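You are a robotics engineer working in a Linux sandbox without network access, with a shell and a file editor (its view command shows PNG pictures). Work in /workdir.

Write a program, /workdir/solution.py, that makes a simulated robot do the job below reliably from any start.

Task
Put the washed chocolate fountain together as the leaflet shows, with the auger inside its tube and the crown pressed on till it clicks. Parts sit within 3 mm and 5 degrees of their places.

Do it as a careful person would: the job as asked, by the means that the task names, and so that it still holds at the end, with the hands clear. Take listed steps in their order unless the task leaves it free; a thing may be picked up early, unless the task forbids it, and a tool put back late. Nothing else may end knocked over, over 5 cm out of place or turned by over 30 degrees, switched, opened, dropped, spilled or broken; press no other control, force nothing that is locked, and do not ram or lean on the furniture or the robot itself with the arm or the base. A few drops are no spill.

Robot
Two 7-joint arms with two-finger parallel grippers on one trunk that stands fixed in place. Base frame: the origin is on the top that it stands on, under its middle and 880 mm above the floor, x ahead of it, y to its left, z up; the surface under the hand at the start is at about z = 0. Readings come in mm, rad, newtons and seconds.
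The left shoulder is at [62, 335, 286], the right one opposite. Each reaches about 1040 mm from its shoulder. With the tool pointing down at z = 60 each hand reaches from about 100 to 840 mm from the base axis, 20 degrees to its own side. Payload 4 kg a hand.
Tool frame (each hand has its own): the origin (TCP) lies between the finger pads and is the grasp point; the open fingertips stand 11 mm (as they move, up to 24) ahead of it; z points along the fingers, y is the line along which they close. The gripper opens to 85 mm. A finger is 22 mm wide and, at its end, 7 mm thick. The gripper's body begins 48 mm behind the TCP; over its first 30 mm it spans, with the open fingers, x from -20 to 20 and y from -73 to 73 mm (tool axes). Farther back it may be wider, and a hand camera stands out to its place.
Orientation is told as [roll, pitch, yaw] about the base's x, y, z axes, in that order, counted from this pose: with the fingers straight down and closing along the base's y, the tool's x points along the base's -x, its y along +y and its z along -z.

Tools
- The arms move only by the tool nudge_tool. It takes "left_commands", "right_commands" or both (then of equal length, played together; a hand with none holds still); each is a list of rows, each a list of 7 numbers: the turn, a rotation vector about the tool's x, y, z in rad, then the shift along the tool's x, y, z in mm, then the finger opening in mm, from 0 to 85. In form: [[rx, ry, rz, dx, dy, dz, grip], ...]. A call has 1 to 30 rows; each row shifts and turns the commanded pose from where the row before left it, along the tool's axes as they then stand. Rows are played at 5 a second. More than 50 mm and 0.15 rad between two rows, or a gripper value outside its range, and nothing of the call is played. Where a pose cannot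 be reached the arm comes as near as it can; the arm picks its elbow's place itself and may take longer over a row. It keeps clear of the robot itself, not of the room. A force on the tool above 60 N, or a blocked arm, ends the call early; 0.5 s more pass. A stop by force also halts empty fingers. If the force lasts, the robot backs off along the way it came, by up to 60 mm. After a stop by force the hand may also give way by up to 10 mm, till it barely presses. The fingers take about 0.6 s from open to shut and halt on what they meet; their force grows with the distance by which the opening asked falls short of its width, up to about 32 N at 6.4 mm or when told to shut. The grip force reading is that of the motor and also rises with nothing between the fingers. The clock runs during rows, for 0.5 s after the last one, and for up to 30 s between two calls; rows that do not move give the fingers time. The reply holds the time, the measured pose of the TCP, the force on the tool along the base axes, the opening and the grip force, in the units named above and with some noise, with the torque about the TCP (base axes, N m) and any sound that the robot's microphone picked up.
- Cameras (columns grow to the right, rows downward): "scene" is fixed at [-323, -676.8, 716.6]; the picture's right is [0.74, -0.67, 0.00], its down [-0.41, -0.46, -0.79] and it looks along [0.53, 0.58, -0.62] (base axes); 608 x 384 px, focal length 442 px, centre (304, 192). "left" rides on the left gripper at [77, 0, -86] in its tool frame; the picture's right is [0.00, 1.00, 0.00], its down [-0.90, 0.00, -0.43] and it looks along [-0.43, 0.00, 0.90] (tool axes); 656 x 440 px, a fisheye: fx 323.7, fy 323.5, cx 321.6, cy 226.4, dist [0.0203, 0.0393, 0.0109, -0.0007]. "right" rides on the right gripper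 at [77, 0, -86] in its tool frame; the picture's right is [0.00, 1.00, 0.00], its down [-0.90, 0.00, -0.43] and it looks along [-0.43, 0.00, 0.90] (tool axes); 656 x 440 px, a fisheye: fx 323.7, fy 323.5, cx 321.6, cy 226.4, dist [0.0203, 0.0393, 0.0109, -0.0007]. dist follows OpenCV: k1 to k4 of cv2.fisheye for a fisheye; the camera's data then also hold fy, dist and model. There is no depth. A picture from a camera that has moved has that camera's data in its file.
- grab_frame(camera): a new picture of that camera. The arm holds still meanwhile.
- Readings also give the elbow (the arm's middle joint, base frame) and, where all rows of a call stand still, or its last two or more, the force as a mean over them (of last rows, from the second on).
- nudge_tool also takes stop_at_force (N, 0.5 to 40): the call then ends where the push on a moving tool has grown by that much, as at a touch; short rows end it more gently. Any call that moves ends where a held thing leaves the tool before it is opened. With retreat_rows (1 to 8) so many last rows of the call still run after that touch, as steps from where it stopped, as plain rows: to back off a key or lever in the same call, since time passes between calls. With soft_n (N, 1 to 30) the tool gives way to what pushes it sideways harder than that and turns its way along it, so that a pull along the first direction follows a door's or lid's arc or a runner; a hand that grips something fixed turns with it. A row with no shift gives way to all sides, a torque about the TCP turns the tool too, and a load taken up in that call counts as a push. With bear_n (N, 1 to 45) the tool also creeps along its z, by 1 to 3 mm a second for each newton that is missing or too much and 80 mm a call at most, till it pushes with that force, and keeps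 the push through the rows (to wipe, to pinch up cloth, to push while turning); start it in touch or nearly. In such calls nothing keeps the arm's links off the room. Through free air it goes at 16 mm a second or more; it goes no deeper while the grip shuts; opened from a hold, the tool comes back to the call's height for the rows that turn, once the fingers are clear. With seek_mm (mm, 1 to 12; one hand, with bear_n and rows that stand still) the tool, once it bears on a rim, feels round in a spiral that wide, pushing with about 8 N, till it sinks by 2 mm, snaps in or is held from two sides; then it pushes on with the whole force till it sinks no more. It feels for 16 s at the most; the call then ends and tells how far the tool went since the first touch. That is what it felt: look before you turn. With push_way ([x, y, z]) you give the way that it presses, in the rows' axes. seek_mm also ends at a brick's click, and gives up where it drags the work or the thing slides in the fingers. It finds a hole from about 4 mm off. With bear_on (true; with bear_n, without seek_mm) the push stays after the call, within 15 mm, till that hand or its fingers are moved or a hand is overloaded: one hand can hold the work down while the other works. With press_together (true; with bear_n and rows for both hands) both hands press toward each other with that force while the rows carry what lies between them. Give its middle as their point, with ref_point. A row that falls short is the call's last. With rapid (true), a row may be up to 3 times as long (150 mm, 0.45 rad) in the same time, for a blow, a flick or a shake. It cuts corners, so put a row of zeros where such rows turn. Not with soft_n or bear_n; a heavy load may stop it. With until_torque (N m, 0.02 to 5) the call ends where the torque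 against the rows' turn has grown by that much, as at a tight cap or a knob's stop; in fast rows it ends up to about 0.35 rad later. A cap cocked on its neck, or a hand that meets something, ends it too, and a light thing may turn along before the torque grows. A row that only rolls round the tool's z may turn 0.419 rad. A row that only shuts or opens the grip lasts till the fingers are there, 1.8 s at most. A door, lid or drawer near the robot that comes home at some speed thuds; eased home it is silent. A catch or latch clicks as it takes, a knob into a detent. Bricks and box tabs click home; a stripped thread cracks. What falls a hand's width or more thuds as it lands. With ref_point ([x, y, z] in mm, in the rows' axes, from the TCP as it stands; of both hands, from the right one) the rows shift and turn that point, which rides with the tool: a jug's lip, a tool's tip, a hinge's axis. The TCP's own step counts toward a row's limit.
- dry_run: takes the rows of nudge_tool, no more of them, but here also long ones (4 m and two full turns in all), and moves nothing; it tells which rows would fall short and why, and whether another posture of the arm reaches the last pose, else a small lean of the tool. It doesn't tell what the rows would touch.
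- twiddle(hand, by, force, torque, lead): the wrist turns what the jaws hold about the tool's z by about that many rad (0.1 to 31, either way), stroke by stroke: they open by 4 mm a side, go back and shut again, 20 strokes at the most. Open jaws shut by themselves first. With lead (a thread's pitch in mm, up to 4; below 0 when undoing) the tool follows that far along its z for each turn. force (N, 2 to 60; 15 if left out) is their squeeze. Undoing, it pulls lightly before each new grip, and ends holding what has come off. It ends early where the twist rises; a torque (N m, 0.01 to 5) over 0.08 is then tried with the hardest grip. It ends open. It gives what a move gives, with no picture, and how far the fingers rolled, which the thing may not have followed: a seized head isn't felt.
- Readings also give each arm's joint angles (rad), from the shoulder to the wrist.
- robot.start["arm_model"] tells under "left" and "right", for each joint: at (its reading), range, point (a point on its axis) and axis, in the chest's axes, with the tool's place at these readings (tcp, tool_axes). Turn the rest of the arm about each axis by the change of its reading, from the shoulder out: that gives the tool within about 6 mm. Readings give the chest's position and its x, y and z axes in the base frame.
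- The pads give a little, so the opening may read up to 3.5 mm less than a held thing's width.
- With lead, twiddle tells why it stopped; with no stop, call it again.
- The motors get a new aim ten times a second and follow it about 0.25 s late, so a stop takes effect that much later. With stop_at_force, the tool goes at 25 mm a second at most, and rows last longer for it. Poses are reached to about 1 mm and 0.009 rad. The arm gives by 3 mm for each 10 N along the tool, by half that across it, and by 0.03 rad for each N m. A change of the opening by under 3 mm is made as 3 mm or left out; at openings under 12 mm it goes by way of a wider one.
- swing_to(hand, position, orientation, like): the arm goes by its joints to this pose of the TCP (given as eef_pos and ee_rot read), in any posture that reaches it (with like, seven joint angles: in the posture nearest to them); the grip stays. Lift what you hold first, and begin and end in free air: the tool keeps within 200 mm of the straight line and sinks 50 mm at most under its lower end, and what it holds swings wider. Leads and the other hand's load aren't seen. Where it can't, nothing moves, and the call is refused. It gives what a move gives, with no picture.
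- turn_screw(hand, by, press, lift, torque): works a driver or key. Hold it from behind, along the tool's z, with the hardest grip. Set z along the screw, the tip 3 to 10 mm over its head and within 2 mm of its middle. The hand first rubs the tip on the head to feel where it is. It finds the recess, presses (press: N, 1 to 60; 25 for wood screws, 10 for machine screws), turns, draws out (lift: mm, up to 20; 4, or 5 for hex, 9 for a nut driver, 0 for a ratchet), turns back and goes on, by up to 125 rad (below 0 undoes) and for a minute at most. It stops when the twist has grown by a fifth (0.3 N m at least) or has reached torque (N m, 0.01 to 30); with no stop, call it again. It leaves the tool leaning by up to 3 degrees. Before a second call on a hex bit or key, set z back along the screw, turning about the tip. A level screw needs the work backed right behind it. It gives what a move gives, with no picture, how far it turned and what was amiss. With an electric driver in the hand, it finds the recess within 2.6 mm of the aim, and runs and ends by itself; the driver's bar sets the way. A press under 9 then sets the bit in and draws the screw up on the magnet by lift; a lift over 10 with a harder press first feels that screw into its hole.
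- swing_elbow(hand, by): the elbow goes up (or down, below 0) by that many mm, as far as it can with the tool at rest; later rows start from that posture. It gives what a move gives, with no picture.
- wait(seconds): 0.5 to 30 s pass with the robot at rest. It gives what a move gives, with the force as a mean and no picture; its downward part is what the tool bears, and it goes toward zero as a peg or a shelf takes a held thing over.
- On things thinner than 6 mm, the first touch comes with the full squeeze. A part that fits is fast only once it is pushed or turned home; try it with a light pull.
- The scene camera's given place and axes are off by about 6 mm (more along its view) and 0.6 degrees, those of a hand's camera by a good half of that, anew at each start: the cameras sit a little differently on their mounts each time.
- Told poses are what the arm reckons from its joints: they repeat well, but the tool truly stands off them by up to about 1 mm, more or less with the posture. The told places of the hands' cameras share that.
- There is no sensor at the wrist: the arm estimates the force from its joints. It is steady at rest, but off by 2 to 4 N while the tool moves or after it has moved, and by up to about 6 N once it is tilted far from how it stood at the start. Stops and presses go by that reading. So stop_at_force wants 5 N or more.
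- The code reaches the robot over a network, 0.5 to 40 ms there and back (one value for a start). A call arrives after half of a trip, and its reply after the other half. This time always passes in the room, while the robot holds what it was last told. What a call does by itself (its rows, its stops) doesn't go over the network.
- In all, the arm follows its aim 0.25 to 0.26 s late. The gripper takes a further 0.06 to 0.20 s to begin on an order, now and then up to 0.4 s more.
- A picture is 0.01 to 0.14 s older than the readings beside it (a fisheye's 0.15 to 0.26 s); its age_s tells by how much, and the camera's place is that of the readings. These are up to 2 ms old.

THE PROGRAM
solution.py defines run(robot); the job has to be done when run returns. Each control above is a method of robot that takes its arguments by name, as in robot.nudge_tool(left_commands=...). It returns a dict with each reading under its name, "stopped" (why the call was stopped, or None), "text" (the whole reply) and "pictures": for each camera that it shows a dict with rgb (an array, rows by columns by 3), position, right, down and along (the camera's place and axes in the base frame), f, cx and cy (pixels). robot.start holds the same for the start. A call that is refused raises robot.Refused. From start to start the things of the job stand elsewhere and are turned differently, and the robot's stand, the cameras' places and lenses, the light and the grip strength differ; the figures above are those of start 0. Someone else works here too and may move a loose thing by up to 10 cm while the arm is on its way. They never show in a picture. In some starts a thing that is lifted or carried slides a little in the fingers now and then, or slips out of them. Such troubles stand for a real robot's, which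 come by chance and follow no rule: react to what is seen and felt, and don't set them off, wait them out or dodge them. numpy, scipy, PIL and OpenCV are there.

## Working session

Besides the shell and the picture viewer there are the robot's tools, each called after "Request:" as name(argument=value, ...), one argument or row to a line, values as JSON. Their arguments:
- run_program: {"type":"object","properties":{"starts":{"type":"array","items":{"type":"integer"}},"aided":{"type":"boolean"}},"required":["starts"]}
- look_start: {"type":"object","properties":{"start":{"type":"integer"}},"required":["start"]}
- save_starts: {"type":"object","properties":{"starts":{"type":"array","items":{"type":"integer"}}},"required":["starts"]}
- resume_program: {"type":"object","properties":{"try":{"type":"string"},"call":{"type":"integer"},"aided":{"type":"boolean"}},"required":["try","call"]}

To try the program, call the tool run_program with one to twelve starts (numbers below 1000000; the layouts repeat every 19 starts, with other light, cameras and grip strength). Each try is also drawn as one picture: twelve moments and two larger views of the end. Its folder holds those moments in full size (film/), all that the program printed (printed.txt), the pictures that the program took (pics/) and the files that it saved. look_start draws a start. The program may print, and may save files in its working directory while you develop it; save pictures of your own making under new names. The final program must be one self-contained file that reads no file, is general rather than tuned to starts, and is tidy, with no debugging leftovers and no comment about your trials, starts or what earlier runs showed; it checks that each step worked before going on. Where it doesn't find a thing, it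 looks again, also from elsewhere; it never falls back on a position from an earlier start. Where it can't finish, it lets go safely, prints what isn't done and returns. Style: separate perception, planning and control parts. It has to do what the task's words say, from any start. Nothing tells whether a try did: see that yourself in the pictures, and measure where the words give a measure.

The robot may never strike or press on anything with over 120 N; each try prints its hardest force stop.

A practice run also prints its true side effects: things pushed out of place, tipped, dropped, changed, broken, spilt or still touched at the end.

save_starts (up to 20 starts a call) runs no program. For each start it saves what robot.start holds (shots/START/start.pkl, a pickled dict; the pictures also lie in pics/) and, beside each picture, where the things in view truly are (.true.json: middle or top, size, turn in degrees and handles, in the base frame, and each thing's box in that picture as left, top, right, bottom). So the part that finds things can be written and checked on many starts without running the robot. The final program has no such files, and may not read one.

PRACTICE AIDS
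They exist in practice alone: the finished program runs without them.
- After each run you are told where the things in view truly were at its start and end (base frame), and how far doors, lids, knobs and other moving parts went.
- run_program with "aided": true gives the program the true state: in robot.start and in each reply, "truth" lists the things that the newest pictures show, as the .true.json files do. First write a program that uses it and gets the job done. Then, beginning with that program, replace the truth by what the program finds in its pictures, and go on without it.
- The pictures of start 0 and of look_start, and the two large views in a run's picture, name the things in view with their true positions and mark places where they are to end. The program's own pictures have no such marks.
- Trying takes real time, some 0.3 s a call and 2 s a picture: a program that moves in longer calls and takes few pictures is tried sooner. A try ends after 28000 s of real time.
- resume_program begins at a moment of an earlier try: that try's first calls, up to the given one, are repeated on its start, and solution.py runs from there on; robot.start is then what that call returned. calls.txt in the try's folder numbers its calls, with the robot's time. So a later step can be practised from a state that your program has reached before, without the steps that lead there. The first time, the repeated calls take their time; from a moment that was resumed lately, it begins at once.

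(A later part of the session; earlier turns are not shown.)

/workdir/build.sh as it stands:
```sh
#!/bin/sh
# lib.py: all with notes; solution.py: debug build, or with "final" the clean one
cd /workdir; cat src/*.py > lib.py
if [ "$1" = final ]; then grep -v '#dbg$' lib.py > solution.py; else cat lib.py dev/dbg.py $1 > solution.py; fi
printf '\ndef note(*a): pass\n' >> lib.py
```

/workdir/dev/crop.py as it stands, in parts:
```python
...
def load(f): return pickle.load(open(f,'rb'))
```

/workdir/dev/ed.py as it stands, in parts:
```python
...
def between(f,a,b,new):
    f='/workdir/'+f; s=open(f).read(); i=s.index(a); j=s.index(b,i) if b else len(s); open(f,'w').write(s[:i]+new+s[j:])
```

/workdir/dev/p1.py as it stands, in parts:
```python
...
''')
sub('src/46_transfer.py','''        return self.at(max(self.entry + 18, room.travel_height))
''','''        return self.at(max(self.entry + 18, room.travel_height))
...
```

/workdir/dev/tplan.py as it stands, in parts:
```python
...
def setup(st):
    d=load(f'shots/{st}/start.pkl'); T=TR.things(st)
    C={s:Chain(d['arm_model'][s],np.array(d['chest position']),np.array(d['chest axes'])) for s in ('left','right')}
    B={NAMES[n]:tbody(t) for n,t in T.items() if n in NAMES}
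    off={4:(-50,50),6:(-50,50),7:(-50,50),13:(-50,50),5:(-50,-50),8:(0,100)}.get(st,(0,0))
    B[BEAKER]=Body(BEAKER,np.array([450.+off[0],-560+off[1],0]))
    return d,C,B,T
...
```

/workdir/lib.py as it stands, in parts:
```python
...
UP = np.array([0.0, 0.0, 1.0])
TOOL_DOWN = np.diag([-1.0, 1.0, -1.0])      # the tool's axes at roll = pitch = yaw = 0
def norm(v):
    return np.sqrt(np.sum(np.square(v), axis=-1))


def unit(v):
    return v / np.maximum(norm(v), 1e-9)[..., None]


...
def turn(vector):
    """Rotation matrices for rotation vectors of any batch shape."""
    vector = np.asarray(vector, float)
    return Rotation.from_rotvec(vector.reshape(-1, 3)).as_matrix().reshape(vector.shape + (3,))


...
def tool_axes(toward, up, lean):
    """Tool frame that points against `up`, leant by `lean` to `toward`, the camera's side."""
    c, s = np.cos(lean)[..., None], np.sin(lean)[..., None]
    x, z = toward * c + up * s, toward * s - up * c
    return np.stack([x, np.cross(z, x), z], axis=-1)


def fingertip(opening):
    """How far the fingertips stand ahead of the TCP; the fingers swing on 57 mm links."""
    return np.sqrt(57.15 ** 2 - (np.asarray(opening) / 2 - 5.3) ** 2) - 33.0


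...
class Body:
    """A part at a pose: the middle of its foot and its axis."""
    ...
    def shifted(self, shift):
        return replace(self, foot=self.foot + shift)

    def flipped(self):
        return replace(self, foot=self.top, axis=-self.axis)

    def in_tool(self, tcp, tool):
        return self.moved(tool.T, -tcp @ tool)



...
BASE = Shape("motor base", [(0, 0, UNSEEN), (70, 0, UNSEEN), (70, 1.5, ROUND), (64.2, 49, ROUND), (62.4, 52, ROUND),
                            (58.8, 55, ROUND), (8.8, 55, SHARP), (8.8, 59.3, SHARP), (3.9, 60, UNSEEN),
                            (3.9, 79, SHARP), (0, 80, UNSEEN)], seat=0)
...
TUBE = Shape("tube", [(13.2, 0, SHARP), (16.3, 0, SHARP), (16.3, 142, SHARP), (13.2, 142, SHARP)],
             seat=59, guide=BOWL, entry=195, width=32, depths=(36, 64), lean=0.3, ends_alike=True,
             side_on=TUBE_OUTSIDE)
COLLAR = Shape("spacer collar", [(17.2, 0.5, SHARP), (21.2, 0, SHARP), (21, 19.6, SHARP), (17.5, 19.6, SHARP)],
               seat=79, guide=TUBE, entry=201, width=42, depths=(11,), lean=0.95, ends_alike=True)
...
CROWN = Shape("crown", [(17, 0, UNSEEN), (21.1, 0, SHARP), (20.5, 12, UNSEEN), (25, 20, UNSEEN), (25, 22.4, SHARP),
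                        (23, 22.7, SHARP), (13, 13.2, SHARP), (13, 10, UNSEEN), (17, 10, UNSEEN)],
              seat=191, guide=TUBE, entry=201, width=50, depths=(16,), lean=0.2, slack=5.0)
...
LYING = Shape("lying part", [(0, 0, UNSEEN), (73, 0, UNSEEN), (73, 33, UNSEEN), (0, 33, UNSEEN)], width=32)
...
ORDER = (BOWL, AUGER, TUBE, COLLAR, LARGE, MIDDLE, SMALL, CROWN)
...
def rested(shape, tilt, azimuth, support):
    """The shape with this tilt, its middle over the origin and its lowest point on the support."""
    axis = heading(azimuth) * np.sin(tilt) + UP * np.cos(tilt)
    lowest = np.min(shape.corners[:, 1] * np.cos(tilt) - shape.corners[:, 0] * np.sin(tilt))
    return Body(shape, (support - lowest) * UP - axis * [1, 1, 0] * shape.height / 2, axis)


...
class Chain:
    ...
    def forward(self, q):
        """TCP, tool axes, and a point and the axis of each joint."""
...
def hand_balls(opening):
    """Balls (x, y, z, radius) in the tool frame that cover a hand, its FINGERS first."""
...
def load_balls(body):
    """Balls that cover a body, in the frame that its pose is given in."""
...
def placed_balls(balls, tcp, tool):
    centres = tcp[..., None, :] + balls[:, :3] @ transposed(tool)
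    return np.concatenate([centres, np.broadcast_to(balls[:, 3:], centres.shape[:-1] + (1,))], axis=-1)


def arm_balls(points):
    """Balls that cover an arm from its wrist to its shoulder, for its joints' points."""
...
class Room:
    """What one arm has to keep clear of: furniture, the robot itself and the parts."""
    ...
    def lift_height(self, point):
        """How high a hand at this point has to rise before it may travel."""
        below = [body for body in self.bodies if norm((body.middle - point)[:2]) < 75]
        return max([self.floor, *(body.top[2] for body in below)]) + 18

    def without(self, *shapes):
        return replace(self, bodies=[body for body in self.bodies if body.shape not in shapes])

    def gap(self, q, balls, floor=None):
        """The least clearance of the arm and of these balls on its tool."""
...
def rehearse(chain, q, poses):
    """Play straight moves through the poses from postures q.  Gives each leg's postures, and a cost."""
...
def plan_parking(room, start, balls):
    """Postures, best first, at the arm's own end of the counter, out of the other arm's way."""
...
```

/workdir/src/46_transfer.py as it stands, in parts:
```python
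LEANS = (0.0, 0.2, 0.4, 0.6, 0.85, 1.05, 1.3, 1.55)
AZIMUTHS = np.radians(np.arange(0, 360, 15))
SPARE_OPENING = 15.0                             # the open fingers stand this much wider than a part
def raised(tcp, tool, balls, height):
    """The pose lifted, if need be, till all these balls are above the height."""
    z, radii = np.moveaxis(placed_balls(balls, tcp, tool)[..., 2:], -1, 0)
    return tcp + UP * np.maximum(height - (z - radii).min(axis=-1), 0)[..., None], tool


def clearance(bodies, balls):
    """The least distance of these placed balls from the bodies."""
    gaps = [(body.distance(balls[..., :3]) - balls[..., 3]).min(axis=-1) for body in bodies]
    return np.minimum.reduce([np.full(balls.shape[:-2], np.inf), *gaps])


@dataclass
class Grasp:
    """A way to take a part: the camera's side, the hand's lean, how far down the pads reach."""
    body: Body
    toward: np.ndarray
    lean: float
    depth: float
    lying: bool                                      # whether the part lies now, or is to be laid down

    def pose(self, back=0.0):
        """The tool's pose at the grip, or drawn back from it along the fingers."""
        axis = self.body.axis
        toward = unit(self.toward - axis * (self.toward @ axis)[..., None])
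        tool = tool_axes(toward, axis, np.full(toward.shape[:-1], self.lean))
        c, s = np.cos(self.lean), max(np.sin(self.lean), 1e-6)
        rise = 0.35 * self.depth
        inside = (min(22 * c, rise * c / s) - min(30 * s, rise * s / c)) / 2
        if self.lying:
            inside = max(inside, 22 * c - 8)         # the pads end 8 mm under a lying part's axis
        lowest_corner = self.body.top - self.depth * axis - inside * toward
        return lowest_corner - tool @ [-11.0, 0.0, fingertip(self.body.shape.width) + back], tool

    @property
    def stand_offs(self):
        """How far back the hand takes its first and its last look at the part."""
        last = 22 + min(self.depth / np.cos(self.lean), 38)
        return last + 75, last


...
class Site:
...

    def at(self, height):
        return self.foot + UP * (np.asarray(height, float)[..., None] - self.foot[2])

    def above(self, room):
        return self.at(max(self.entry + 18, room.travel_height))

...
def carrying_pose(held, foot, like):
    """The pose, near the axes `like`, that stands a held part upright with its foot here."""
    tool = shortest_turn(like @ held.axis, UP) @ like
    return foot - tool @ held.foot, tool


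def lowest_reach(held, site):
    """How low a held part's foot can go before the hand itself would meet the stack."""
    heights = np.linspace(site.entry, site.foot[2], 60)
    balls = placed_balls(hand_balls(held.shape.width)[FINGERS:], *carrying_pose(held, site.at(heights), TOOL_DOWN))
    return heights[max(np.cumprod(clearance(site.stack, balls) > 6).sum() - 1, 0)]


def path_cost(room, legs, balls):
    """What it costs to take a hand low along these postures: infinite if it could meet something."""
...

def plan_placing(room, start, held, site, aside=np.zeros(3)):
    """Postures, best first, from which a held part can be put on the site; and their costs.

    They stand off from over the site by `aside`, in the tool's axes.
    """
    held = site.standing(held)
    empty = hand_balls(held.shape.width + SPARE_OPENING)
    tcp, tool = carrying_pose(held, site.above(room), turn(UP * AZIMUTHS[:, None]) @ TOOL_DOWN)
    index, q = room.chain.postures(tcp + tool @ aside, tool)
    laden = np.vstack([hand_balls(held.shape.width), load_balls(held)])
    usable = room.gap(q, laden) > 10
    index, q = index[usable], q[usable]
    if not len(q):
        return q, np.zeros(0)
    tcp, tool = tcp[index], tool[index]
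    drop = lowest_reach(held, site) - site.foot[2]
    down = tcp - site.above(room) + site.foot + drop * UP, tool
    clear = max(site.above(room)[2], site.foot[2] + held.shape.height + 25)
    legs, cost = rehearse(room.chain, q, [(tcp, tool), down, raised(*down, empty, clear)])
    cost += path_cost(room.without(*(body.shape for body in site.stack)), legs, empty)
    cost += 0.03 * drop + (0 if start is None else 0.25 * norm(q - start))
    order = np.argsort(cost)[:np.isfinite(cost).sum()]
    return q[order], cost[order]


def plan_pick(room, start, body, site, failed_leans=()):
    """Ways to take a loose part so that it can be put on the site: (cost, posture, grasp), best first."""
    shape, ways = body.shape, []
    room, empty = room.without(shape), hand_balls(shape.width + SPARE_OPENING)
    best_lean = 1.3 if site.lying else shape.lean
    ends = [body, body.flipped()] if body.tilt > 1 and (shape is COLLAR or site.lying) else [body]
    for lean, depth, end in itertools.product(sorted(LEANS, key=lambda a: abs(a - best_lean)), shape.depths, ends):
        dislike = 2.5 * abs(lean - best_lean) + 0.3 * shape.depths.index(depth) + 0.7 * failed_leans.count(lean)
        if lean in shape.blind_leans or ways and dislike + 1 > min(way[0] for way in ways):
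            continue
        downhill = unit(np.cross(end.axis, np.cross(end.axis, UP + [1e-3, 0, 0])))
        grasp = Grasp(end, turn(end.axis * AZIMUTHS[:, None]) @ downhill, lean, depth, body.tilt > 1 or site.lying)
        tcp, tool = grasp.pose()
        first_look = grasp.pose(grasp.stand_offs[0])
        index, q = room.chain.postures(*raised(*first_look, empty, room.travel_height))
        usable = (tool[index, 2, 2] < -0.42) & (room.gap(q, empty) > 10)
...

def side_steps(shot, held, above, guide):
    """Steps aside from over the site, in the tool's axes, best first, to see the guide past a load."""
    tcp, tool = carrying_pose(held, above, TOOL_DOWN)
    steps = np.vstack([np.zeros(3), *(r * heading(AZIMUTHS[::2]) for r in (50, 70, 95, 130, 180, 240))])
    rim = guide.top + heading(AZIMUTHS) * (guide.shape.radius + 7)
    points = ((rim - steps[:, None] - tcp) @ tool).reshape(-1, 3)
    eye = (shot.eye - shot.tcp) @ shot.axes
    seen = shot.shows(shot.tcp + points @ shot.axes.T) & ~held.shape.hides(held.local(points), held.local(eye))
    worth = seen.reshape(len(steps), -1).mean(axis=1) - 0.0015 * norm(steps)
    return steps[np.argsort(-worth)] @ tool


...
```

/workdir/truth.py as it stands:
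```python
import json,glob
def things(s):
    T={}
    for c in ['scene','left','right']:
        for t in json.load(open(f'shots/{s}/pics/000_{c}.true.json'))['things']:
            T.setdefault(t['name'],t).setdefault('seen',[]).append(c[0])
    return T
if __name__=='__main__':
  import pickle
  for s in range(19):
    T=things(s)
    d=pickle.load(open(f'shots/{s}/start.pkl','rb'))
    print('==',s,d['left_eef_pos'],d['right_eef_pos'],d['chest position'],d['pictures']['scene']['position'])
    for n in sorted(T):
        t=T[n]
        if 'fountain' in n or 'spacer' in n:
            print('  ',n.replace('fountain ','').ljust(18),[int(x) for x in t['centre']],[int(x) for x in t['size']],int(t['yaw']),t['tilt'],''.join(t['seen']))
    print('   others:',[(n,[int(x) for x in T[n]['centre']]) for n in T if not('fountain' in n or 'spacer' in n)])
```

```bash
cd /workdir && ls shots/0 shots/0/pics; python3 -c "
import json
d=json.load(open('shots/0/pics/000_scene.true.json'))
for t in (d if isinstance(d,list) else d['things']): print(t)
"
```

```text
shots/0:
pics
start.pkl

shots/0/pics:
000_left.json
000_left.png
000_left.true.json
000_right.json
000_right.png
000_right.true.json
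000_scene.json
000_scene.png
000_scene.true.json
{'name': 'fountain motor base', 'centre': [290.0, 26.0, 40.0], 'size': [140.0, 140.0, 80.0], 'yaw': -8.0, 'tilt': 0, 'foot_top_z': [0.0, 80.0], 'box': [272, 159, 324, 204]}
{'name': 'fountain bowl', 'centre': [300.0, -199.0, 16.0], 'size': [168.0, 164.0, 32.0], 'yaw': -119.0, 'tilt': 0, 'foot_top_z': [0.0, 32.0], 'box': [364, 199, 403, 249]}
{'name': 'fountain auger', 'centre': [324.0, -397.0, 76.0], 'size': [24.0, 24.0, 135.0], 'yaw': -84.0, 'tilt': 0, 'foot_top_z': [8.0, 143.0], 'box': [437, 221, 461, 275]}
{'name': 'fountain tube', 'centre': [202.0, -474.0, 16.0], 'size': [33.0, 33.0, 142.0], 'yaw': -66.0, 'tilt': 90, 'foot_top_z': [-7.0, 39.0], 'box': [423, 291, 457, 363]}
{'name': 'spacer collar', 'centre': [264.0, 431.0, 18.0], 'size': [42.0, 42.0, 20.0], 'yaw': -95.0, 'tilt': 0, 'foot_top_z': [8.0, 28.0], 'box': [200, 121, 214, 133]}
{'name': 'large fountain tier', 'centre': [397.0, 379.0, 23.0], 'size': [120.0, 114.0, 30.0], 'yaw': -90.0, 'tilt': 0, 'foot_top_z': [8.0, 38.0], 'box': [233, 111, 271, 131]}
{'name': 'middle fountain tier', 'centre': [397.0, 191.0, 23.0], 'size': [96.0, 91.0, 30.0], 'yaw': 177.0, 'tilt': 0, 'foot_top_z': [8.0, 38.0], 'box': [273, 134, 306, 154]}
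{'name': 'small fountain tier', 'centre': [249.0, 311.0, 23.0], 'size': [72.0, 68.0, 30.0], 'yaw': 143.0, 'tilt': 0, 'foot_top_z': [8.0, 38.0], 'box': [212, 135, 237, 153]}
{'name': 'fountain crown', 'centre': [289.0, 200.0, 20.0], 'size': [50.0, 50.0, 23.0], 'yaw': -90.0, 'tilt': 0, 'foot_top_z': [8.0, 31.0], 'box': [249, 146, 267, 162]}
{'name': 'fountain peg board', 'centre': [368.0, -392.0, 14.0], 'size': [90.0, 170.0, 28.0], 'yaw': -84.0, 'tilt': 0, 'foot_top_z': [0.0, 28.0], 'box': [414, 235, 489, 294]}
{'name': 'beaker', 'centre': [450.0, -560.0, 55.0], 'size': [90.0, 90.0, 110.0], 'yaw': -90.0, 'tilt': 0, 'foot_top_z': [0.0, 110.0], 'box': [525, 234, 592, 304]}
{'name': 'small shallow steel pan', 'centre': [560.0, -400.0, 33.0], 'size': [156.0, 142.0, 65.0], 'yaw': -90.0, 'tilt': 0, 'foot_top_z': [0.0, 65.0], 'box': [461, 177, 558, 250]}
{'name': 'fountain tier board', 'centre': [355.0, 305.0, 4.0], 'size': [290.0, 220.0, 8.0], 'yaw': -90.0, 'tilt': 0, 'foot_top_z': [0.0, 8.0], 'box': [200, 109, 313, 172]}
{'name': 'spray bottle', 'centre': [620.0, -560.0, 135.0], 'size': [111.0, 58.0, 270.0], 'yaw': 110.0, 'tilt': 0, 'foot_top_z': [0.0, 270.0], 'box': [555, 151, 608, 260]}
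{'name': 'highball glass', 'centre': [480.0, -690.0, 73.0], 'size': [64.0, 64.0, 145.0], 'yaw': -90.0, 'tilt': 0, 'foot_top_z': [0.0, 145.0], 'box': [603, 305, 608, 323]}
{'name': 'chocolate fountain leaflet', 'centre': [580.0, 300.0, 133.0], 'size': [420.0, 193.0, 265.0], 'yaw': -90.0, 'tilt': 0, 'foot_top_z': [0.0, 265.0], 'box': [250, 16, 339, 146]}
```

```bash
cd /workdir && cat dev/tplan.py dev/truth.py; for r in 017_start8 017_start11 017_start16; do echo; echo == $r; grep -vE "^[0-9]+   (travel|swing|shot)" runs/$r/log.txt | grep -E "PICK|TROUBLE|SEARCH|SET DOWN|MOVED|candidates|spots|gripped|!" | cut -c1-220 | head -24; done
```

```text
from util import *
import sys
def setup(st):
    d=load(f'shots/{st}/start.pkl'); T=TR.things(st)
    C={s:Chain(d['arm_model'][s],np.array(d['chest position']),np.array(d['chest axes'])) for s in ('left','right')}
    B={NAMES[n]:tbody(t) for n,t in T.items() if n in NAMES}
    off={4:(-50,50),6:(-50,50),7:(-50,50),13:(-50,50),5:(-50,-50),8:(0,100)}.get(st,(0,0))
    B[BEAKER]=Body(BEAKER,np.array([450.+off[0],-560+off[1],0]))
    return d,C,B,T
if __name__=='__main__':
  for st in map(int,sys.argv[1:]):
    d,C,B,T=setup(st)
    if len(B)<10: print(st,'missing',[s.name for s in ORDER if s not in B])
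    q={s:plan_parking(Room(C[s],[],[],155),np.array(d[s+'_joint angles']),hand_balls(85))[0] for s in C}
    def outline(s):
        tcp,tool,p,_=C[s].forward(q[s]); b=placed_balls(hand_balls(85),tcp,tool); return np.vstack([b[b[:,3]>15],arm_balls(p)])
    stack=[B[BASE]]; line=f'{st}:'; t0=time.time()
    for sh in ORDER:
        site=Site(B[BASE].foot+sh.seat*UP,sh.entry,list(stack))
        if sh in B:
          W={side:plan_pick(Room(C[side],list(B.values()),outline('left' if side=='right' else 'right'),155 if sh in (BOWL,AUGER) else 90),q[side],B[sh],site) for side in C}
          side=min(W,key=lambda s:W[s][0][0]+0.6*((s=='left')!=(B[sh].middle[1]>0)) if W[s] else 99); w=W[side]
          if w:
            g=w[0][2]; held=g.body.in_tool(*g.pose())
            line+=f' {sh.name[:3]} {side[0].upper()}{w[0][0]:.1f} l{g.lean}'+(f' d{lowest_reach(held,site)-sh.seat:.0f}' if lowest_reach(held,site)>sh.seat else '')+'|'
          else: line+=f' {sh.name[:3]} NONE|'
        B[sh]=Body(sh,site.foot); stack.append(B[sh])
    print(line,f'{time.time()-t0:.0f}s',flush=True)

== 017_start8
55 candidates <bow 0.62 [346.7,-94.9,16.0] t0.1 err[0.7,0.1,0.0]> <bow 0.20 [392.9,285.4,24.1] t0.0 err[46.9,380.4,8.1]> <bow 0.16 [274.3,454.0,16.2] t0.0 err[-71.7,549.0,0.2]>
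55 candidates <lar 0.61 [390.9,518.4,21.9] t9.2 err[-0.1,0.4,-0.1] T9> <lar 0.25 [389.6,279.4,23.0] t10.1 err[-1.4,-238.6,1.0] T9> <lar 0.24 [270.5,366.3,22.9] t0.0 err[-120.5,-151.7,0.9] T9>
55 candidates <mid 0.68 [391.0,281.7,22.9] t0.0 err[0.0,0.7,-0.1]> <mid 0.26 [274.7,449.5,14.8] t0.0 err[-116.3,168.5,-8.2]> <mid 0.21 [270.0,376.3,14.9] t0.0 err[-121.0,95.3,-8.1]>
55 candidates <sma 0.61 [270.7,366.3,23.0] t0.0 err[-0.3,0.3,-0.0]> <sma 0.33 [274.8,450.1,14.8] t0.0 err[3.8,84.1,-8.2]> <sma 0.22 [274.4,261.1,22.9] t0.0 err[3.4,-104.9,-0.1]>
55 candidates <cro 0.56 [270.6,261.9,19.5] t0.0 err[-0.4,0.9,-0.5]> <cro 0.32 [273.5,457.6,11.3] t0.0 err[2.5,196.6,-8.7]>
55 candidates <spa 0.71 [274.5,450.6,17.8] t0.0 err[-0.5,0.6,-0.2]> <spa 0.21 [331.4,-581.7,9.8] t0.0 err[56.4,-1031.7,-8.2]> <spa 0.19 [335.9,-653.6,9.8] t0.0 err[60.9,-1103.6,-8.2]>
55 candidates <tub 0.44 [365.7,-437.6,16.3] t90.0 err[-0.3,-1.6,0.3] T90> <tub 0.28 [467.3,661.8,71.0] t0.0 err[101.3,1097.8,55.0] T90> <tub 0.20 [244.1,-638.1,16.3] t90.0 err[-121.9,-202.1,0.3] T90>
114 candidates <aug 0.39 [242.3,-354.0,75.5] t0.0 err[-0.7,-1.0,-0.5]> <aug 0.20 [386.4,-621.8,12.0] t90.0 err[143.4,-268.8,-64.0]> <aug 0.10 [255.1,-577.5,67.2] t3.3 err[12.1,-224.5,-8.8]>
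146 PICK bowl right cost 2.22 lean 0.40 depth 25 toward [0.8,-0.6,0.0]
155 gripped 42.00 [-0.8,0.0,1.0] [-0.1,0.1,-0.3]
201 PICK auger left cost 1.58 lean 0.20 depth 38 toward [0.4,-0.9,0.0]
211 gripped 23.50 [0.8,-1.0,0.9] [-0.2,0.6,-0.3]
218   ! ['heard: thud', 'stopped in row 20 (left hand): the held thing left the tool; the commanded pose is now the measured one']
218 TROUBLE the auger slipped out of the left hand
220 SEARCH auger <aug 0.52 [249.0,-0.6,247.6] t0.9 err[-107.0,-32.6,236.6] T90>
242 candidates <aug 0.49 [354.7,31.2,11.9] t90.0 err[-1.3,-0.8,0.9] T90> <aug 0.12 [369.3,86.8,33.4] t75.9 err[13.3,54.8,22.4] T90>
269 spots 11.90 [305.0,-90.0,0.0] [275.0,-150.0,0.0] [215.0,-135.0,0.0] [230.0,-225.0,0.0]
269 spots 65.00 [230.0,-180.0,0.0] [170.0,-135.0,0.0]
269 TROUBLE neither hand can take the auger
269 SEARCH auger <aug 0.51 [356.0,32.5,11.9] t90.0 err[-0.0,0.5,0.9] T90>
279 candidates <aug 0.45 [355.7,32.4,11.9] t90.0 err[-0.3,0.4,0.9] T90>
296 spots 11.90 [305.0,-90.0,0.0] [215.0,-135.0,0.0] [290.0,-150.0,0.0] [245.0,-225.0,0.0]
296 spots 65.00 [245.0,-195.0,0.0] [215.0,-150.0,0.0]
296 TROUBLE neither hand can take the auger

== 017_start11
62 candidates <bow 0.57 [278.5,-167.6,16.2] t0.0 err[0.5,0.4,0.2]> <bow 0.13 [375.9,193.0,16.2] t0.0 err[97.9,361.0,0.2]> <bow 0.10 [277.1,311.1,16.1] t0.0 err[-0.9,479.1,0.1]>
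62 candidates <lar 0.58 [383.0,374.4,23.1] t0.0 err[1.0,0.4,0.1]> <lar 0.23 [278.5,295.6,23.0] t0.0 err[-103.5,-78.4,-0.0]> <lar 0.14 [376.0,190.3,22.8] t0.0 err[-6.0,-183.7,-0.2]>
62 candidates <mid 0.62 [372.5,187.0,23.0] t0.0 err[0.5,1.0,0.0]> <mid 0.30 [278.6,295.6,23.0] t0.0 err[-93.4,109.6,-0.0]> <mid 0.13 [244.4,192.9,14.9] t0.0 err[-127.6,6.9,-8.1]>
62 candidates <sma 0.62 [278.6,295.4,23.0] t0.0 err[0.6,0.4,0.0]> <sma 0.21 [247.2,185.9,22.9] t0.0 err[-30.8,-109.1,-0.1]> <sma 0.15 [227.9,378.8,14.8] t0.0 err[-50.1,83.8,-8.2]>
62 candidates <cro 0.54 [243.4,186.4,19.6] t0.0 err[0.4,0.4,-0.4]> <cro 0.24 [506.5,159.8,23.4] t20.8 err[263.5,-26.2,3.4]> <cro 0.20 [227.5,379.1,11.4] t0.0 err[-15.5,193.1,-8.6]>
62 candidates <spa 0.53 [225.6,380.5,17.7] t19.7 err[0.6,0.5,0.7] T21> <spa 0.19 [331.4,-675.6,17.8] t0.0 err[106.4,-1055.6,0.8] T21> <spa 0.15 [363.6,-486.4,9.8] t0.0 err[138.6,-866.4,-7.2] T21>
62 candidates <tub 0.48 [362.1,-533.9,16.3] t90.0 err[-0.9,0.1,0.3] T90> <tub 0.27 [179.9,657.8,16.3] t90.0 err[-183.1,1191.8,0.3] T90> <tub 0.23 [462.3,619.9,79.0] t0.0 err[99.3,1153.9,63.0] T90>
121 candidates <aug 0.51 [301.7,-410.3,75.7] t0.0 err[-0.3,-0.3,-0.3]> <aug 0.17 [472.1,561.5,67.5] t0.0 err[170.1,971.5,-8.5]> <aug 0.10 [389.6,-388.7,75.5] t0.0 err[87.6,21.3,-0.5]>
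140 PICK bowl right cost 1.51 lean 0.20 depth 25 toward [0.2,-1.0,0.0]
148 gripped 40.70 [-0.1,-0.3,-0.1] [-0.1,-0.2,-0.3]
179 PICK auger right cost 2.63 lean 0.20 depth 38 toward [0.6,0.8,-0.0]
188 gripped 22.80 [1.2,0.0,0.2] [-0.3,0.1,-0.1]
212 spots 16.30 [290.0,-210.0,0.0] [320.0,-255.0,0.0] [245.0,-180.0,0.0] [245.0,-240.0,0.0]
212 spots 65.00 [290.0,-210.0,0.0] [335.0,-240.0,0.0]
239 PICK tube left cost 3.14 lean 1.05 depth 36 toward [0.3,0.1,-1.0]
248 gripped 33.20 [-0.4,0.6,1.5] [-1.2,1.7,-0.2]
263 SET DOWN <tub 0.00 [290.1,-210.7,16.3] t90.0 err[0.1,-0.7,-0.7] T90>
284 spots 16.30 [230.0,-330.0,0.0] [215.0,-390.0,0.0] [275.0,-285.0,0.0] [320.0,-150.0,0.0]
284 spots 65.00
284 TROUBLE neither hand can take the tube
284 SEARCH tube <tub 0.00 [290.1,-210.7,16.3] t90.0 err[-0.9,-3.7,-0.7] T90>
296 candidates <tub 0.43 [291.3,-207.7,16.2] t90.0 err[0.3,-0.7,-0.8] T90> <tub 0.13 [485.9,-52.9,79.0] t0.0 err[194.9,154.1,62.0] T90> <tub 0.09 [390.1,-402.0,79.0] t0.0 err[99.1,-195.0,62.0] T90>
316 spots 16.30 [260.0,-330.0,0.0] [245.0,-480.0,0.0] [335.0,-390.0,0.0] [305.0,-300.0,0.0]
316 spots 65.00

== 017_start16
56 candidates <bow 0.60 [294.1,-194.1,16.3] t0.1 err[0.1,-1.1,0.3]> <bow 0.17 [389.0,215.1,24.2] t0.0 err[95.0,408.1,8.2]> <bow 0.12 [233.2,430.7,16.2] t0.0 err[-60.8,623.7,0.2]>
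56 candidates <lar 0.61 [370.1,370.5,22.9] t0.0 err[0.1,0.5,-0.1]> <lar 0.26 [386.4,210.7,22.9] t0.0 err[16.4,-159.3,-0.1]> <lar 0.18 [246.3,298.8,22.9] t0.0 err[-123.7,-71.2,-0.1]>
56 candidates <mid 0.65 [386.4,210.7,23.0] t0.0 err[0.4,0.7,0.0]> <mid 0.17 [266.9,193.2,15.0] t0.0 err[-119.1,-16.8,-8.0]> <mid 0.14 [244.5,304.2,22.9] t0.0 err[-141.5,94.2,-0.1]>
56 candidates <sma 0.63 [246.4,298.7,22.9] t0.0 err[0.4,-0.3,-0.1]> <sma 0.22 [266.7,187.3,22.9] t0.0 err[20.7,-111.7,-0.1]> <sma 0.19 [234.5,425.1,14.9] t0.0 err[-11.5,126.1,-8.1]>
56 candidates <cro 0.55 [266.5,188.2,19.5] t0.0 err[0.5,0.2,-0.5]> <cro 0.28 [233.6,427.7,19.3] t0.0 err[-32.4,239.7,-0.7]>
56 candidates <spa 0.57 [233.7,428.1,17.8] t0.0 err[0.7,1.1,-0.2]> <spa 0.17 [329.6,-676.0,17.8] t0.0 err[96.6,-1103.0,-0.2]> <spa 0.13 [339.4,-600.6,9.8] t0.0 err[106.4,-1027.6,-8.2]>
56 candidates <tub 0.47 [341.8,-539.7,16.3] t90.0 err[-1.2,-0.7,-0.7] T90> <tub 0.24 [469.3,638.7,71.0] t0.0 err[126.3,1177.7,54.0] T90> <tub 0.22 [180.3,655.6,16.3] t90.0 err[-162.7,1194.6,-0.7] T90>
107 candidates <aug 0.52 [278.1,-404.7,75.6] t0.0 err[-0.9,-0.7,-0.4]> <aug 0.17 [471.8,559.9,67.5] t0.0 err[192.8,963.9,-8.5]> <aug 0.07 [382.5,-471.1,75.5] t0.0 err[103.5,-67.1,-0.5]>
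129 PICK bowl left cost 1.22 lean 0.20 depth 25 toward [0.5,0.9,-0.0]
137 gripped 41.90 [-0.2,-2.0,1.2] [-0.2,-0.0,-0.2]
175 PICK auger right cost 1.88 lean 0.20 depth 38 toward [0.2,1.0,0.0]
182 gripped 22.80 [1.4,-0.7,0.8] [0.0,-0.0,-0.5]
208 spots 16.30 [290.0,-225.0,0.0] [260.0,-180.0,0.0] [320.0,-270.0,0.0] [245.0,-255.0,0.0]
208 spots 65.00 [290.0,-225.0,0.0] [260.0,-180.0,0.0] [320.0,-180.0,0.0]
216 PICK tube right cost 4.26 lean 1.05 depth 36 toward [0.3,-0.0,-1.0]
228   MOVED probe thermometer power button [333.0, -754.0, 22.0] [323.0, -754.0, 22.0] T None None
228 gripped 36.00 [-0.2,-1.1,-1.0] [-0.2,-0.4,-0.3]
230   MOVED probe thermometer [325.0, -673.0, 9.0] [332.0, -669.0, 11.0] T 0 175
230   MOVED probe thermometer power button [323.0, -754.0, 22.0] [332.0, -752.0, 5.0] T None None
245 SET DOWN <tub 0.00 [290.1,-224.6,71.0] t0.0 err[-0.9,-0.6,0.0] T1>
261 PICK tube right cost 1.47 lean 0.40 depth 36 toward [0.3,-1.0,0.0]
269 gripped 32.70 [2.1,0.0,-1.6] [-0.4,-0.4,-0.1]
315 PICK spacer collar left cost 2.30 lean 0.85 depth 11 toward [-0.3,0.9,0.0]
323 gripped 41.90 [1.0,-2.2,0.3] [0.4,0.1,0.6]cat: dev/truth.py: No such file or directory
```

```bash
cd /workdir && for r in runs/*; do [ -f $r/log.txt ] && echo "$r picks $(grep -c gripped $r/log.txt) $(grep -E 'slipped' $r/log.txt | cut -c1-70 | tr '\n' ';')"; done
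```

```text
runs/011_start0 picks 3 
runs/011_start10 picks 2 
runs/011_start4 picks 2 
runs/011_start9 picks 4 
runs/012_start0 picks 9 
runs/012_start10 picks 0 
runs/012_start12 picks 9 
runs/012_start4 picks 9 
runs/013_start12 picks 0 
runs/014_start12 picks 0 
runs/015_start10 picks 0 
runs/015_start11 picks 0 
runs/015_start12 picks 0 
runs/015_start8 picks 0 
runs/016_start10 picks 8 
runs/016_start11 picks 1 
runs/016_start12 picks 3 197   travel trouble the auger slipped out of the right hand 51 from [;197 TROUBLE the auger slipped out of the right hand;
runs/016_start8 picks 3 
runs/017_start11 picks 3 
runs/017_start12 picks 9 
runs/017_start16 picks 10 435   swing trouble the small tier slipped out of the left hand from [;435   travel trouble the small tier slipped out of the left hand 52 fr;435 TROUBLE the small tier slipped out of the left hand;
runs/017_start8 picks 2 218   travel trouble the auger slipped out of the left hand 37 from [1;218 TROUBLE the auger slipped out of the left hand;
```

```bash
cd /workdir && cat truth.py mont.py dev/v3.py; python3 - <<'E'
import sys; sys.path.insert(0,'/workdir')
import truth as TR
for st in range(19):
    T=TR.things(st)
    print(st,'; '.join(f"{n.replace('fountain ','')[:14]} {t['centre'][0]:.0f},{t['centre'][1]:.0f}"+(f" h{t['foot_top_z'][1]:.0f}" if 'foot_top_z' in t and 'fountain' not in n else '') for n,t in T.items() if t['centre'][0]<520 and not any(k in n for k in ('tier','collar','crown','button','beaker','peg'))))
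E
```

```text
import json,glob
def things(s):
    T={}
    for c in ['scene','left','right']:
        for t in json.load(open(f'shots/{s}/pics/000_{c}.true.json'))['things']:
            T.setdefault(t['name'],t).setdefault('seen',[]).append(c[0])
    return T
if __name__=='__main__':
  import pickle
  for s in range(19):
    T=things(s)
    d=pickle.load(open(f'shots/{s}/start.pkl','rb'))
    print('==',s,d['left_eef_pos'],d['right_eef_pos'],d['chest position'],d['pictures']['scene']['position'])
    for n in sorted(T):
        t=T[n]
        if 'fountain' in n or 'spacer' in n:
            print('  ',n.replace('fountain ','').ljust(18),[int(x) for x in t['centre']],[int(x) for x in t['size']],int(t['yaw']),t['tilt'],''.join(t['seen']))
    print('   others:',[(n,[int(x) for x in T[n]['centre']]) for n in T if not('fountain' in n or 'spacer' in n)])
import sys,cv2,numpy as np
def mont(files,out,cols,scale=1.0,labels=None):
    ims=[cv2.imread(f) if isinstance(f,str) else f for f in files]
    ims=[cv2.resize(i,None,fx=scale,fy=scale,interpolation=cv2.INTER_AREA if scale<1 else cv2.INTER_CUBIC) for i in ims]
    h=max(i.shape[0] for i in ims);w=max(i.shape[1] for i in ims)
    rows=(len(ims)+cols-1)//cols
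    M=np.zeros((rows*h,cols*w,3),np.uint8)
    for k,i in enumerate(ims):
        r,c=divmod(k,cols);M[r*h:r*h+i.shape[0],c*w:c*w+i.shape[1]]=i
        if labels: cv2.putText(M,str(labels[k]),(c*w+4,r*h+16),0,0.5,(0,255,255),1,cv2.LINE_AA)
    cv2.imwrite(out,M)
if __name__=='__main__':
    mont(sys.argv[4:],sys.argv[1],int(sys.argv[2]),float(sys.argv[3]),[f.split('/')[-1][:-4] for f in sys.argv[4:]])
from util import *
import re
def shot_at(run,t):
    return [int(m.group(2)) for m in re.finditer(r'(\d+)   shot (\d+)',open(f'runs/{run}/log.txt').read()) if int(m.group(1))>=t][0]
if __name__=='__main__':
  ims=[]
  for run,t in (('017_start16',216),('017_start16',218),('017_start16',229),('017_start16',100),('017_start8',250),('017_start11',284)):
    s=rec(run,shot_at(run,t)); ims.append(overlay(s,[],None,85,656))
  mont(ims,'v/a.png',2)
0 motor base 290,26; bowl 300,-199; auger 324,-397; tube 202,-474; highball glass 480,-690 h145
1 motor base 272,42; bowl 251,-194; auger 293,-438; tube 426,-321; highball glass 480,-690 h145
2 motor base 338,13; bowl 324,-183; auger 242,-410; tube 265,-317; highball glass 480,-690 h145
3 motor base 346,51; bowl 259,-187; auger 316,-424; tube 285,-342; highball glass 480,-690 h145
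4 motor base 294,76; bowl 205,-153; auger 247,-350; tube 276,-518; highball glass 430,-640 h145; probe thermome 284,-624 h18; hardness meter 202,-625 h18
5 motor base 278,-69; bowl 207,-269; auger 207,-481; tube 354,-387; highball glass 430,-740 h145; probe thermome 277,-723 h18; hardness meter 197,-723 h18
6 motor base 269,70; bowl 250,-122; auger 261,-392; tube 361,-280; highball glass 430,-640 h145; probe thermome 277,-623 h18; hardness meter 197,-623 h18
7 motor base 291,51; bowl 227,-175; auger 274,-371; tube 307,-512; highball glass 430,-640 h145; probe thermome 273,-623 h18; hardness meter 197,-623 h18
8 motor base 292,107; bowl 346,-95; auger 243,-353; tube 366,-436; highball glass 480,-590 h145; probe thermome 327,-573 h18
9 motor base 262,11; bowl 247,-194; auger 276,-404; tube 381,-401
10 motor base 282,34; bowl 321,-179; auger 326,-449; tube 394,-338; highball glass 480,-690 h145; probe thermome 327,-673 h18; hardness meter 247,-673 h18
11 motor base 289,15; bowl 278,-168; auger 302,-410; tube 363,-534; coffee cup 518,-47 h66
12 motor base 285,17; bowl 267,-180; auger 273,-385; tube 250,-229; highball glass 480,-690 h145; probe thermome 327,-673 h18
13 motor base 176,62; bowl 238,-159; auger 277,-349; tube 336,-426; highball glass 430,-640 h145; probe thermome 277,-623 h18; hardness meter 197,-623 h18
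14 motor base 346,-23; bowl 290,-217; auger 261,-444; tube 324,-466; highball glass 480,-690 h145; probe thermome 327,-673 h18; hardness meter 247,-673 h18
15 motor base 267,24; bowl 288,-190; auger 276,-429; tube 350,-355; highball glass 480,-690 h145
16 motor base 277,34; bowl 294,-193; auger 279,-404; tube 343,-539; highball glass 480,-690 h145; probe thermome 325,-673 h18
17 motor base 335,2; bowl 266,-232; auger 258,-405; tube 298,-435; highball glass 480,-690 h145
18 motor base 258,40; bowl 258,-218; auger 285,-400; tube 352,-483; highball glass 480,-690 h145; probe thermome 327,-673 h18; hardness meter 247,-673 h18
```

```bash
cd /workdir && cat dev/ed.py && cat > dev/p13.py <<'E'
from ed import *
f='src/46_transfer.py'
between(f,'@dataclass\nclass Grasp:','    @property\n    def stand_offs','''@dataclass
class Grasp:
    """A way to take a part: the side from which the hand leans in, how far, and how deep the pads reach.

    With a lean below zero the hand is rolled over, so that its camera is nearer the part's foot.
    """
    body: Body
    toward: np.ndarray
    lean: float
    depth: float
    lying: bool                                      # whether the part lies now, or is to be laid down

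    def pose(self, back=0.0):
        """The tool's pose at the grip, or drawn back from it along the fingers."""
        axis, lean = self.body.axis, abs(self.lean)
        toward = unit(self.toward - axis * (self.toward @ axis)[..., None])
        tool = tool_axes(toward, axis, np.full(toward.shape[:-1], lean))
        c, s = np.cos(lean), max(np.sin(lean), 1e-6)
        rise = 0.35 * self.depth
        inside = (min(22 * c, rise * c / s) - min(30 * s, rise * s / c)) / 2
        if self.lying:
            inside = max(inside, 22 * c - 8)         # the pads end 8 mm under a lying part's axis
        lowest_corner = self.body.top - self.depth * axis - inside * toward
        tcp = lowest_corner - tool @ [-11.0, 0.0, fingertip(self.body.shape.width) + back]
        return tcp, tool * [-1, -1, 1] if self.lean < 0 else tool

''')
between(f,'@dataclass\nclass Site:','    def at(self, height):','''@dataclass
class Site:
    """Where a part's foot is to be, the height where it first meets something, and what it goes on."""
    foot: np.ndarray
    entry: float
    stack: list
    dislike: float = 0.0
    directions: np.ndarray = None                    # those in which a part that is laid down may point

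    @property
    def lying(self):
        return self.directions is not None

    def standing(self, held):
        """What is to stand upright here: a held part, or a flat thing that covers it as it lies."""
        if not self.lying:
            return held
        up = unit(held.axis * held.axis[2] - UP)
        return Body(LYING, held.middle - held.shape.radius * up, up)

''')
between(f,'def plan_placing(','def side_steps(','''def plan_placing(room, start, held, site, aside=np.zeros(3)):
    """Postures, best first, from which a held part can be put on the site; and their costs.

    They stand off from over the site by `aside`, in the tool's axes.
    """
    axis, held = held.axis, site.standing(held)
    empty = hand_balls(held.shape.width + SPARE_OPENING)
    tcp, tool = carrying_pose(held, site.above(room), turn(UP * AZIMUTHS[:, None]) @ TOOL_DOWN)
    if site.lying:
        fitting = (tool @ axis @ site.directions.T > 0.97).any(axis=1)
        tcp, tool = tcp[fitting], tool[fitting]
    index, q = room.chain.postures(tcp + tool @ aside, tool)
    laden = np.vstack([hand_balls(held.shape.width), load_balls(held)])
    usable = room.gap(q, laden) > 10
    index, q = index[usable], q[usable]
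    if not len(q):
        return q, np.zeros(0)
    tcp, tool = tcp[index], tool[index]
    drop = lowest_reach(held, site) - site.foot[2]
    down = tcp - site.above(room) + site.foot + drop * UP, tool
    clear = max(site.above(room)[2], site.foot[2] + held.shape.height + 25)
    legs, cost = rehearse(room.chain, q, [(tcp, tool), down, raised(*down, empty, clear)])
    cost += path_cost(room.without(*(body.shape for body in site.stack)), legs, empty)
    cost += 0.03 * drop + (0 if start is None else 0.25 * norm(q - start))
    order = np.argsort(cost)[:np.isfinite(cost).sum()]
    return q[order], cost[order]


def grasps(body, lying, failed_leans):
    """The grasps to consider, each from all sides at once, as (dislike, grasp); the most liked first."""
    shape, options = body.shape, []
    ends = [body, body.flipped()] if body.tilt > 1 and shape is not CROWN else [body]
    leans = (*LEANS, *-np.array(LEANS[3:])) if lying else LEANS
    depths = (*shape.depths, 20, 50, 85) if lying and shape.long else shape.depths
    for lean, depth, end in itertools.product(leans, depths, ends):
        if lean not in shape.blind_leans:
            downhill = unit(np.cross(end.axis, np.cross(end.axis, UP + [1e-3, 0, 0])))
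            dislike = 2.5 * abs(abs(lean) - (1.05 if lying else shape.lean)) + 0.5 * (lean < 0)
            options.append((dislike + 0.3 * depths.index(depth) + 0.7 * failed_leans.count(lean),
                            Grasp(end, turn(end.axis * AZIMUTHS[:, None]) @ downhill, lean, depth, lying)))
    return sorted(options, key=lambda option: option[0])


def plan_taking(room, start, grasp):
    """From where a grasp can be made: its sides, postures to begin with, postures after the lift, costs."""
    body = grasp.body
    empty = hand_balls(body.shape.width + SPARE_OPENING)
    tcp, tool = grasp.pose()
    on_hand = placed_balls(empty, tcp, tool)
    sides = np.flatnonzero((tool[:, 2, 2] < -0.42) & (clearance([body], on_hand) > 0.5)
                           & (clearance(room.bodies, on_hand) > 2) & (on_hand[..., 2].min(axis=1) > 6))
    first_look = grasp.pose(grasp.stand_offs[0])[0]
    index, q = room.chain.postures(*raised(first_look[sides], tool[sides], empty, room.travel_height))
    usable = room.gap(q, empty) > 10
    sides, q = sides[index[usable]], q[usable]
    if not len(q):
        return sides, q, q, np.zeros(0)
    grip = tcp[sides], tool[sides]
    lifted = raised(*grip, load_balls(body.in_tool(tcp[0], tool[0])), room.lift_height(body.middle))
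    legs, cost = rehearse(room.chain, q, [(first_look[sides], grip[1]), grip, lifted])
    cost += path_cost(room, legs, empty) + 0.15 * norm(q - start)
    return tuple(values[np.isfinite(cost)] for values in (sides, q, legs[-1][-1], cost))


def plan_pick(room, start, body, sites, failed_leans=()):
    """Ways to take a loose part and put it on one of the sites: (cost, posture, grasp, site), best first."""
    room, ways = room.without(body.shape), []

    def promising(cost):
        return not ways or cost < min(way[0] for way in ways)

    for dislike, grasp in grasps(body, body.tilt > 1 or sites[0].lying, failed_leans):
        if not promising(dislike + 1):
            break
        sides, postures, lifted, costs = plan_taking(room, start, grasp)
        held = grasp.body.in_tool(*(values[0] for values in grasp.pose()))
        for site in sites if len(sides) else ():
            right_end = grasp.body is body or site.lying or body.shape is COLLAR
            if right_end and promising(dislike + costs.min() + site.dislike + 0.3):
                placed = held if grasp.body is body or not site.lying else held.flipped()
                placings, placing_costs = plan_placing(room, None, placed, site)
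                if len(placings):
                    onward = (placing_costs + 0.3 * norm(placings - lifted[:, None])).min(axis=1)
                    ways += [(cost, q, replace(grasp, toward=grasp.toward[side]), site) for cost, q, side
                             in zip(dislike + site.dislike + costs + onward, postures, sides)]
    return sorted(ways, key=lambda way: way[0])


''')
E
python3 dev/p13.py && ./build.sh && cat > dev/tmap.py <<'E'
from tplan import *
from multiprocessing import Pool
def ctx(st,nfit):
    d,C,B,T=setup(st); O={s:b.middle*[1,1,0] for s,b in B.items()}
    q={s:plan_parking(Room(C[s],[],[],155),np.array(d[s+'_joint angles']),hand_balls(85))[0] for s in C}
    def outline(s):
        tcp,tool,p,_=C[s].forward(q[s]); b=placed_balls(hand_balls(85),tcp,tool); return np.vstack([b[b[:,3]>15],arm_balls(p)])
    for sh in ORDER[:nfit]: B[sh]=Body(sh,B[BASE].foot+sh.seat*UP)
    def best(body,sites,floor):
        W={side:plan_pick(Room(C[side],list(B.values()),outline('left' if side=='right' else 'right'),floor),q[side],body,sites) for side in C}
        return {s:w[0] for s,w in W.items() if w}
    return B,O,best
def fmt(W): return ' '.join(f'{s[0]}{w[0]:.1f}/{w[2].lean}/{w[2].depth}'+('L' if w[3].lying else '') for s,w in W.items()) or '-'
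def one(a):
    x,y=a; B,O,best=ctx(11,2); del B[TUBE]; t=time.time()
    return f'{x},{y}: '+' | '.join(f'{az}: '+fmt(best(rested(TUBE,np.pi/2,np.radians(az),0).shifted([x,y,0]),[Site(np.array([x,y,0.]),12.,[])],90)) for az in range(0,360,45))+f' {time.time()-t:.0f}s'
if __name__=='__main__':
  with Pool(2) as p: print('\n'.join(p.map(one,[(x,y) for x in (200,290) for y in (-180,-260,-400)])))
E
export OMP_NUM_THREADS=1; time python3 dev/tmap.py
```

```text
def sub(f,a,b,n=1):
    f='/workdir/'+f; s=open(f).read(); assert a in s,(f,a); open(f,'w').write(s.replace(a,b) if n==0 else s.replace(a,b,n))
def between(f,a,b,new):
    f='/workdir/'+f; s=open(f).read(); i=s.index(a); j=s.index(b,i) if b else len(s); open(f,'w').write(s[:i]+new+s[j:])multiprocessing.pool.RemoteTraceback: 
"""
Traceback (most recent call last):
  File "/workdir/dev/tmap.py", line 16, in one
    return f'{x},{y}: '+' | '.join(f'{az}: '+fmt(best(rested(TUBE,np.pi/2,np.radians(az),0).shifted([x,y,0]),[Site(np.array([x,y,0.]),12.,[])],90)) for az in range(0,360,45))+f' {time.time()-t:.0f}s'
                        ~~~~~~~~~~^^^^^^^^^^^^^^^^^^^^^^^^^^^^^^^^^^^^^^^^^^^^^^^^^^^^^^^^^^^^^^^^^^^^^^^^^^^^^^^^^^^^^^^^^^^^^^^^^^^^^^^^^^^^^^^^^^^^^^^^^^^^^^^^^^^^^^^^^^^^
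  File "/workdir/dev/tmap.py", line 16, in <genexpr>
    return f'{x},{y}: '+' | '.join(f'{az}: '+fmt(best(rested(TUBE,np.pi/2,np.radians(az),0).shifted([x,y,0]),[Site(np.array([x,y,0.]),12.,[])],90)) for az in range(0,360,45))+f' {time.time()-t:.0f}s'
                                                 ~~~~^^^^^^^^^^^^^^^^^^^^^^^^^^^^^^^^^^^^^^^^^^^^^^^^^^^^^^^^^^^^^^^^^^^^^^^^^^^^^^^^^^^^^^^^^^^^^
  File "/workdir/dev/tmap.py", line 10, in best
    W={side:plan_pick(Room(C[side],list(B.values()),outline('left' if side=='right' else 'right'),floor),q[side],body,sites) for side in C}
            ~~~~~~~~~^^^^^^^^^^^^^^^^^^^^^^^^^^^^^^^^^^^^^^^^^^^^^^^^^^^^^^^^^^^^^^^^^^^^^^^^^^^^^^^^^^^^^^^^^^^^^^^^^^^^^^^
  File "/workdir/lib.py", line 1240, in plan_pick
    sides, postures, lifted, costs = plan_taking(room, start, grasp)
                                     ~~~~~~~~~~~^^^^^^^^^^^^^^^^^^^^
  File "/workdir/lib.py", line 1218, in plan_taking
    index, q = room.chain.postures(*raised(first_look[sides], tool[sides], empty, room.travel_height))
               ~~~~~~~~~~~~~~~~~~~^^^^^^^^^^^^^^^^^^^^^^^^^^^^^^^^^^^^^^^^^^^^^^^^^^^^^^^^^^^^^^^^^^^^
  File "/workdir/lib.py", line 800, in postures
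    index, swivel, bend = grid[:, 0].astype(int), grid[:, 1:2], grid[:, 2]
                          ~~~~^^^^^^
IndexError: too many indices for array: array is 1-dimensional, but 2 were indexed
"""

The above exception was the direct cause of the following exception:

Traceback (most recent call last):
  File "/workdir/dev/tmap.py", line 18, in <module>
    with Pool(2) as p: print('\n'.join(p.map(one,[(x,y) for x in (200,290) for y in (-180,-260,-400)])))
                                       ~~~~~^^^^^^^^^^^^^^^^^^^^^^^^^^^^^^^^^^^^^^^^^^^^^^^^^^^^^^^^^^
IndexError: too many indices for array: array is 1-dimensional, but 2 were indexed

real	0m2.761s
user	0m4.283s
sys	0m0.157s
```

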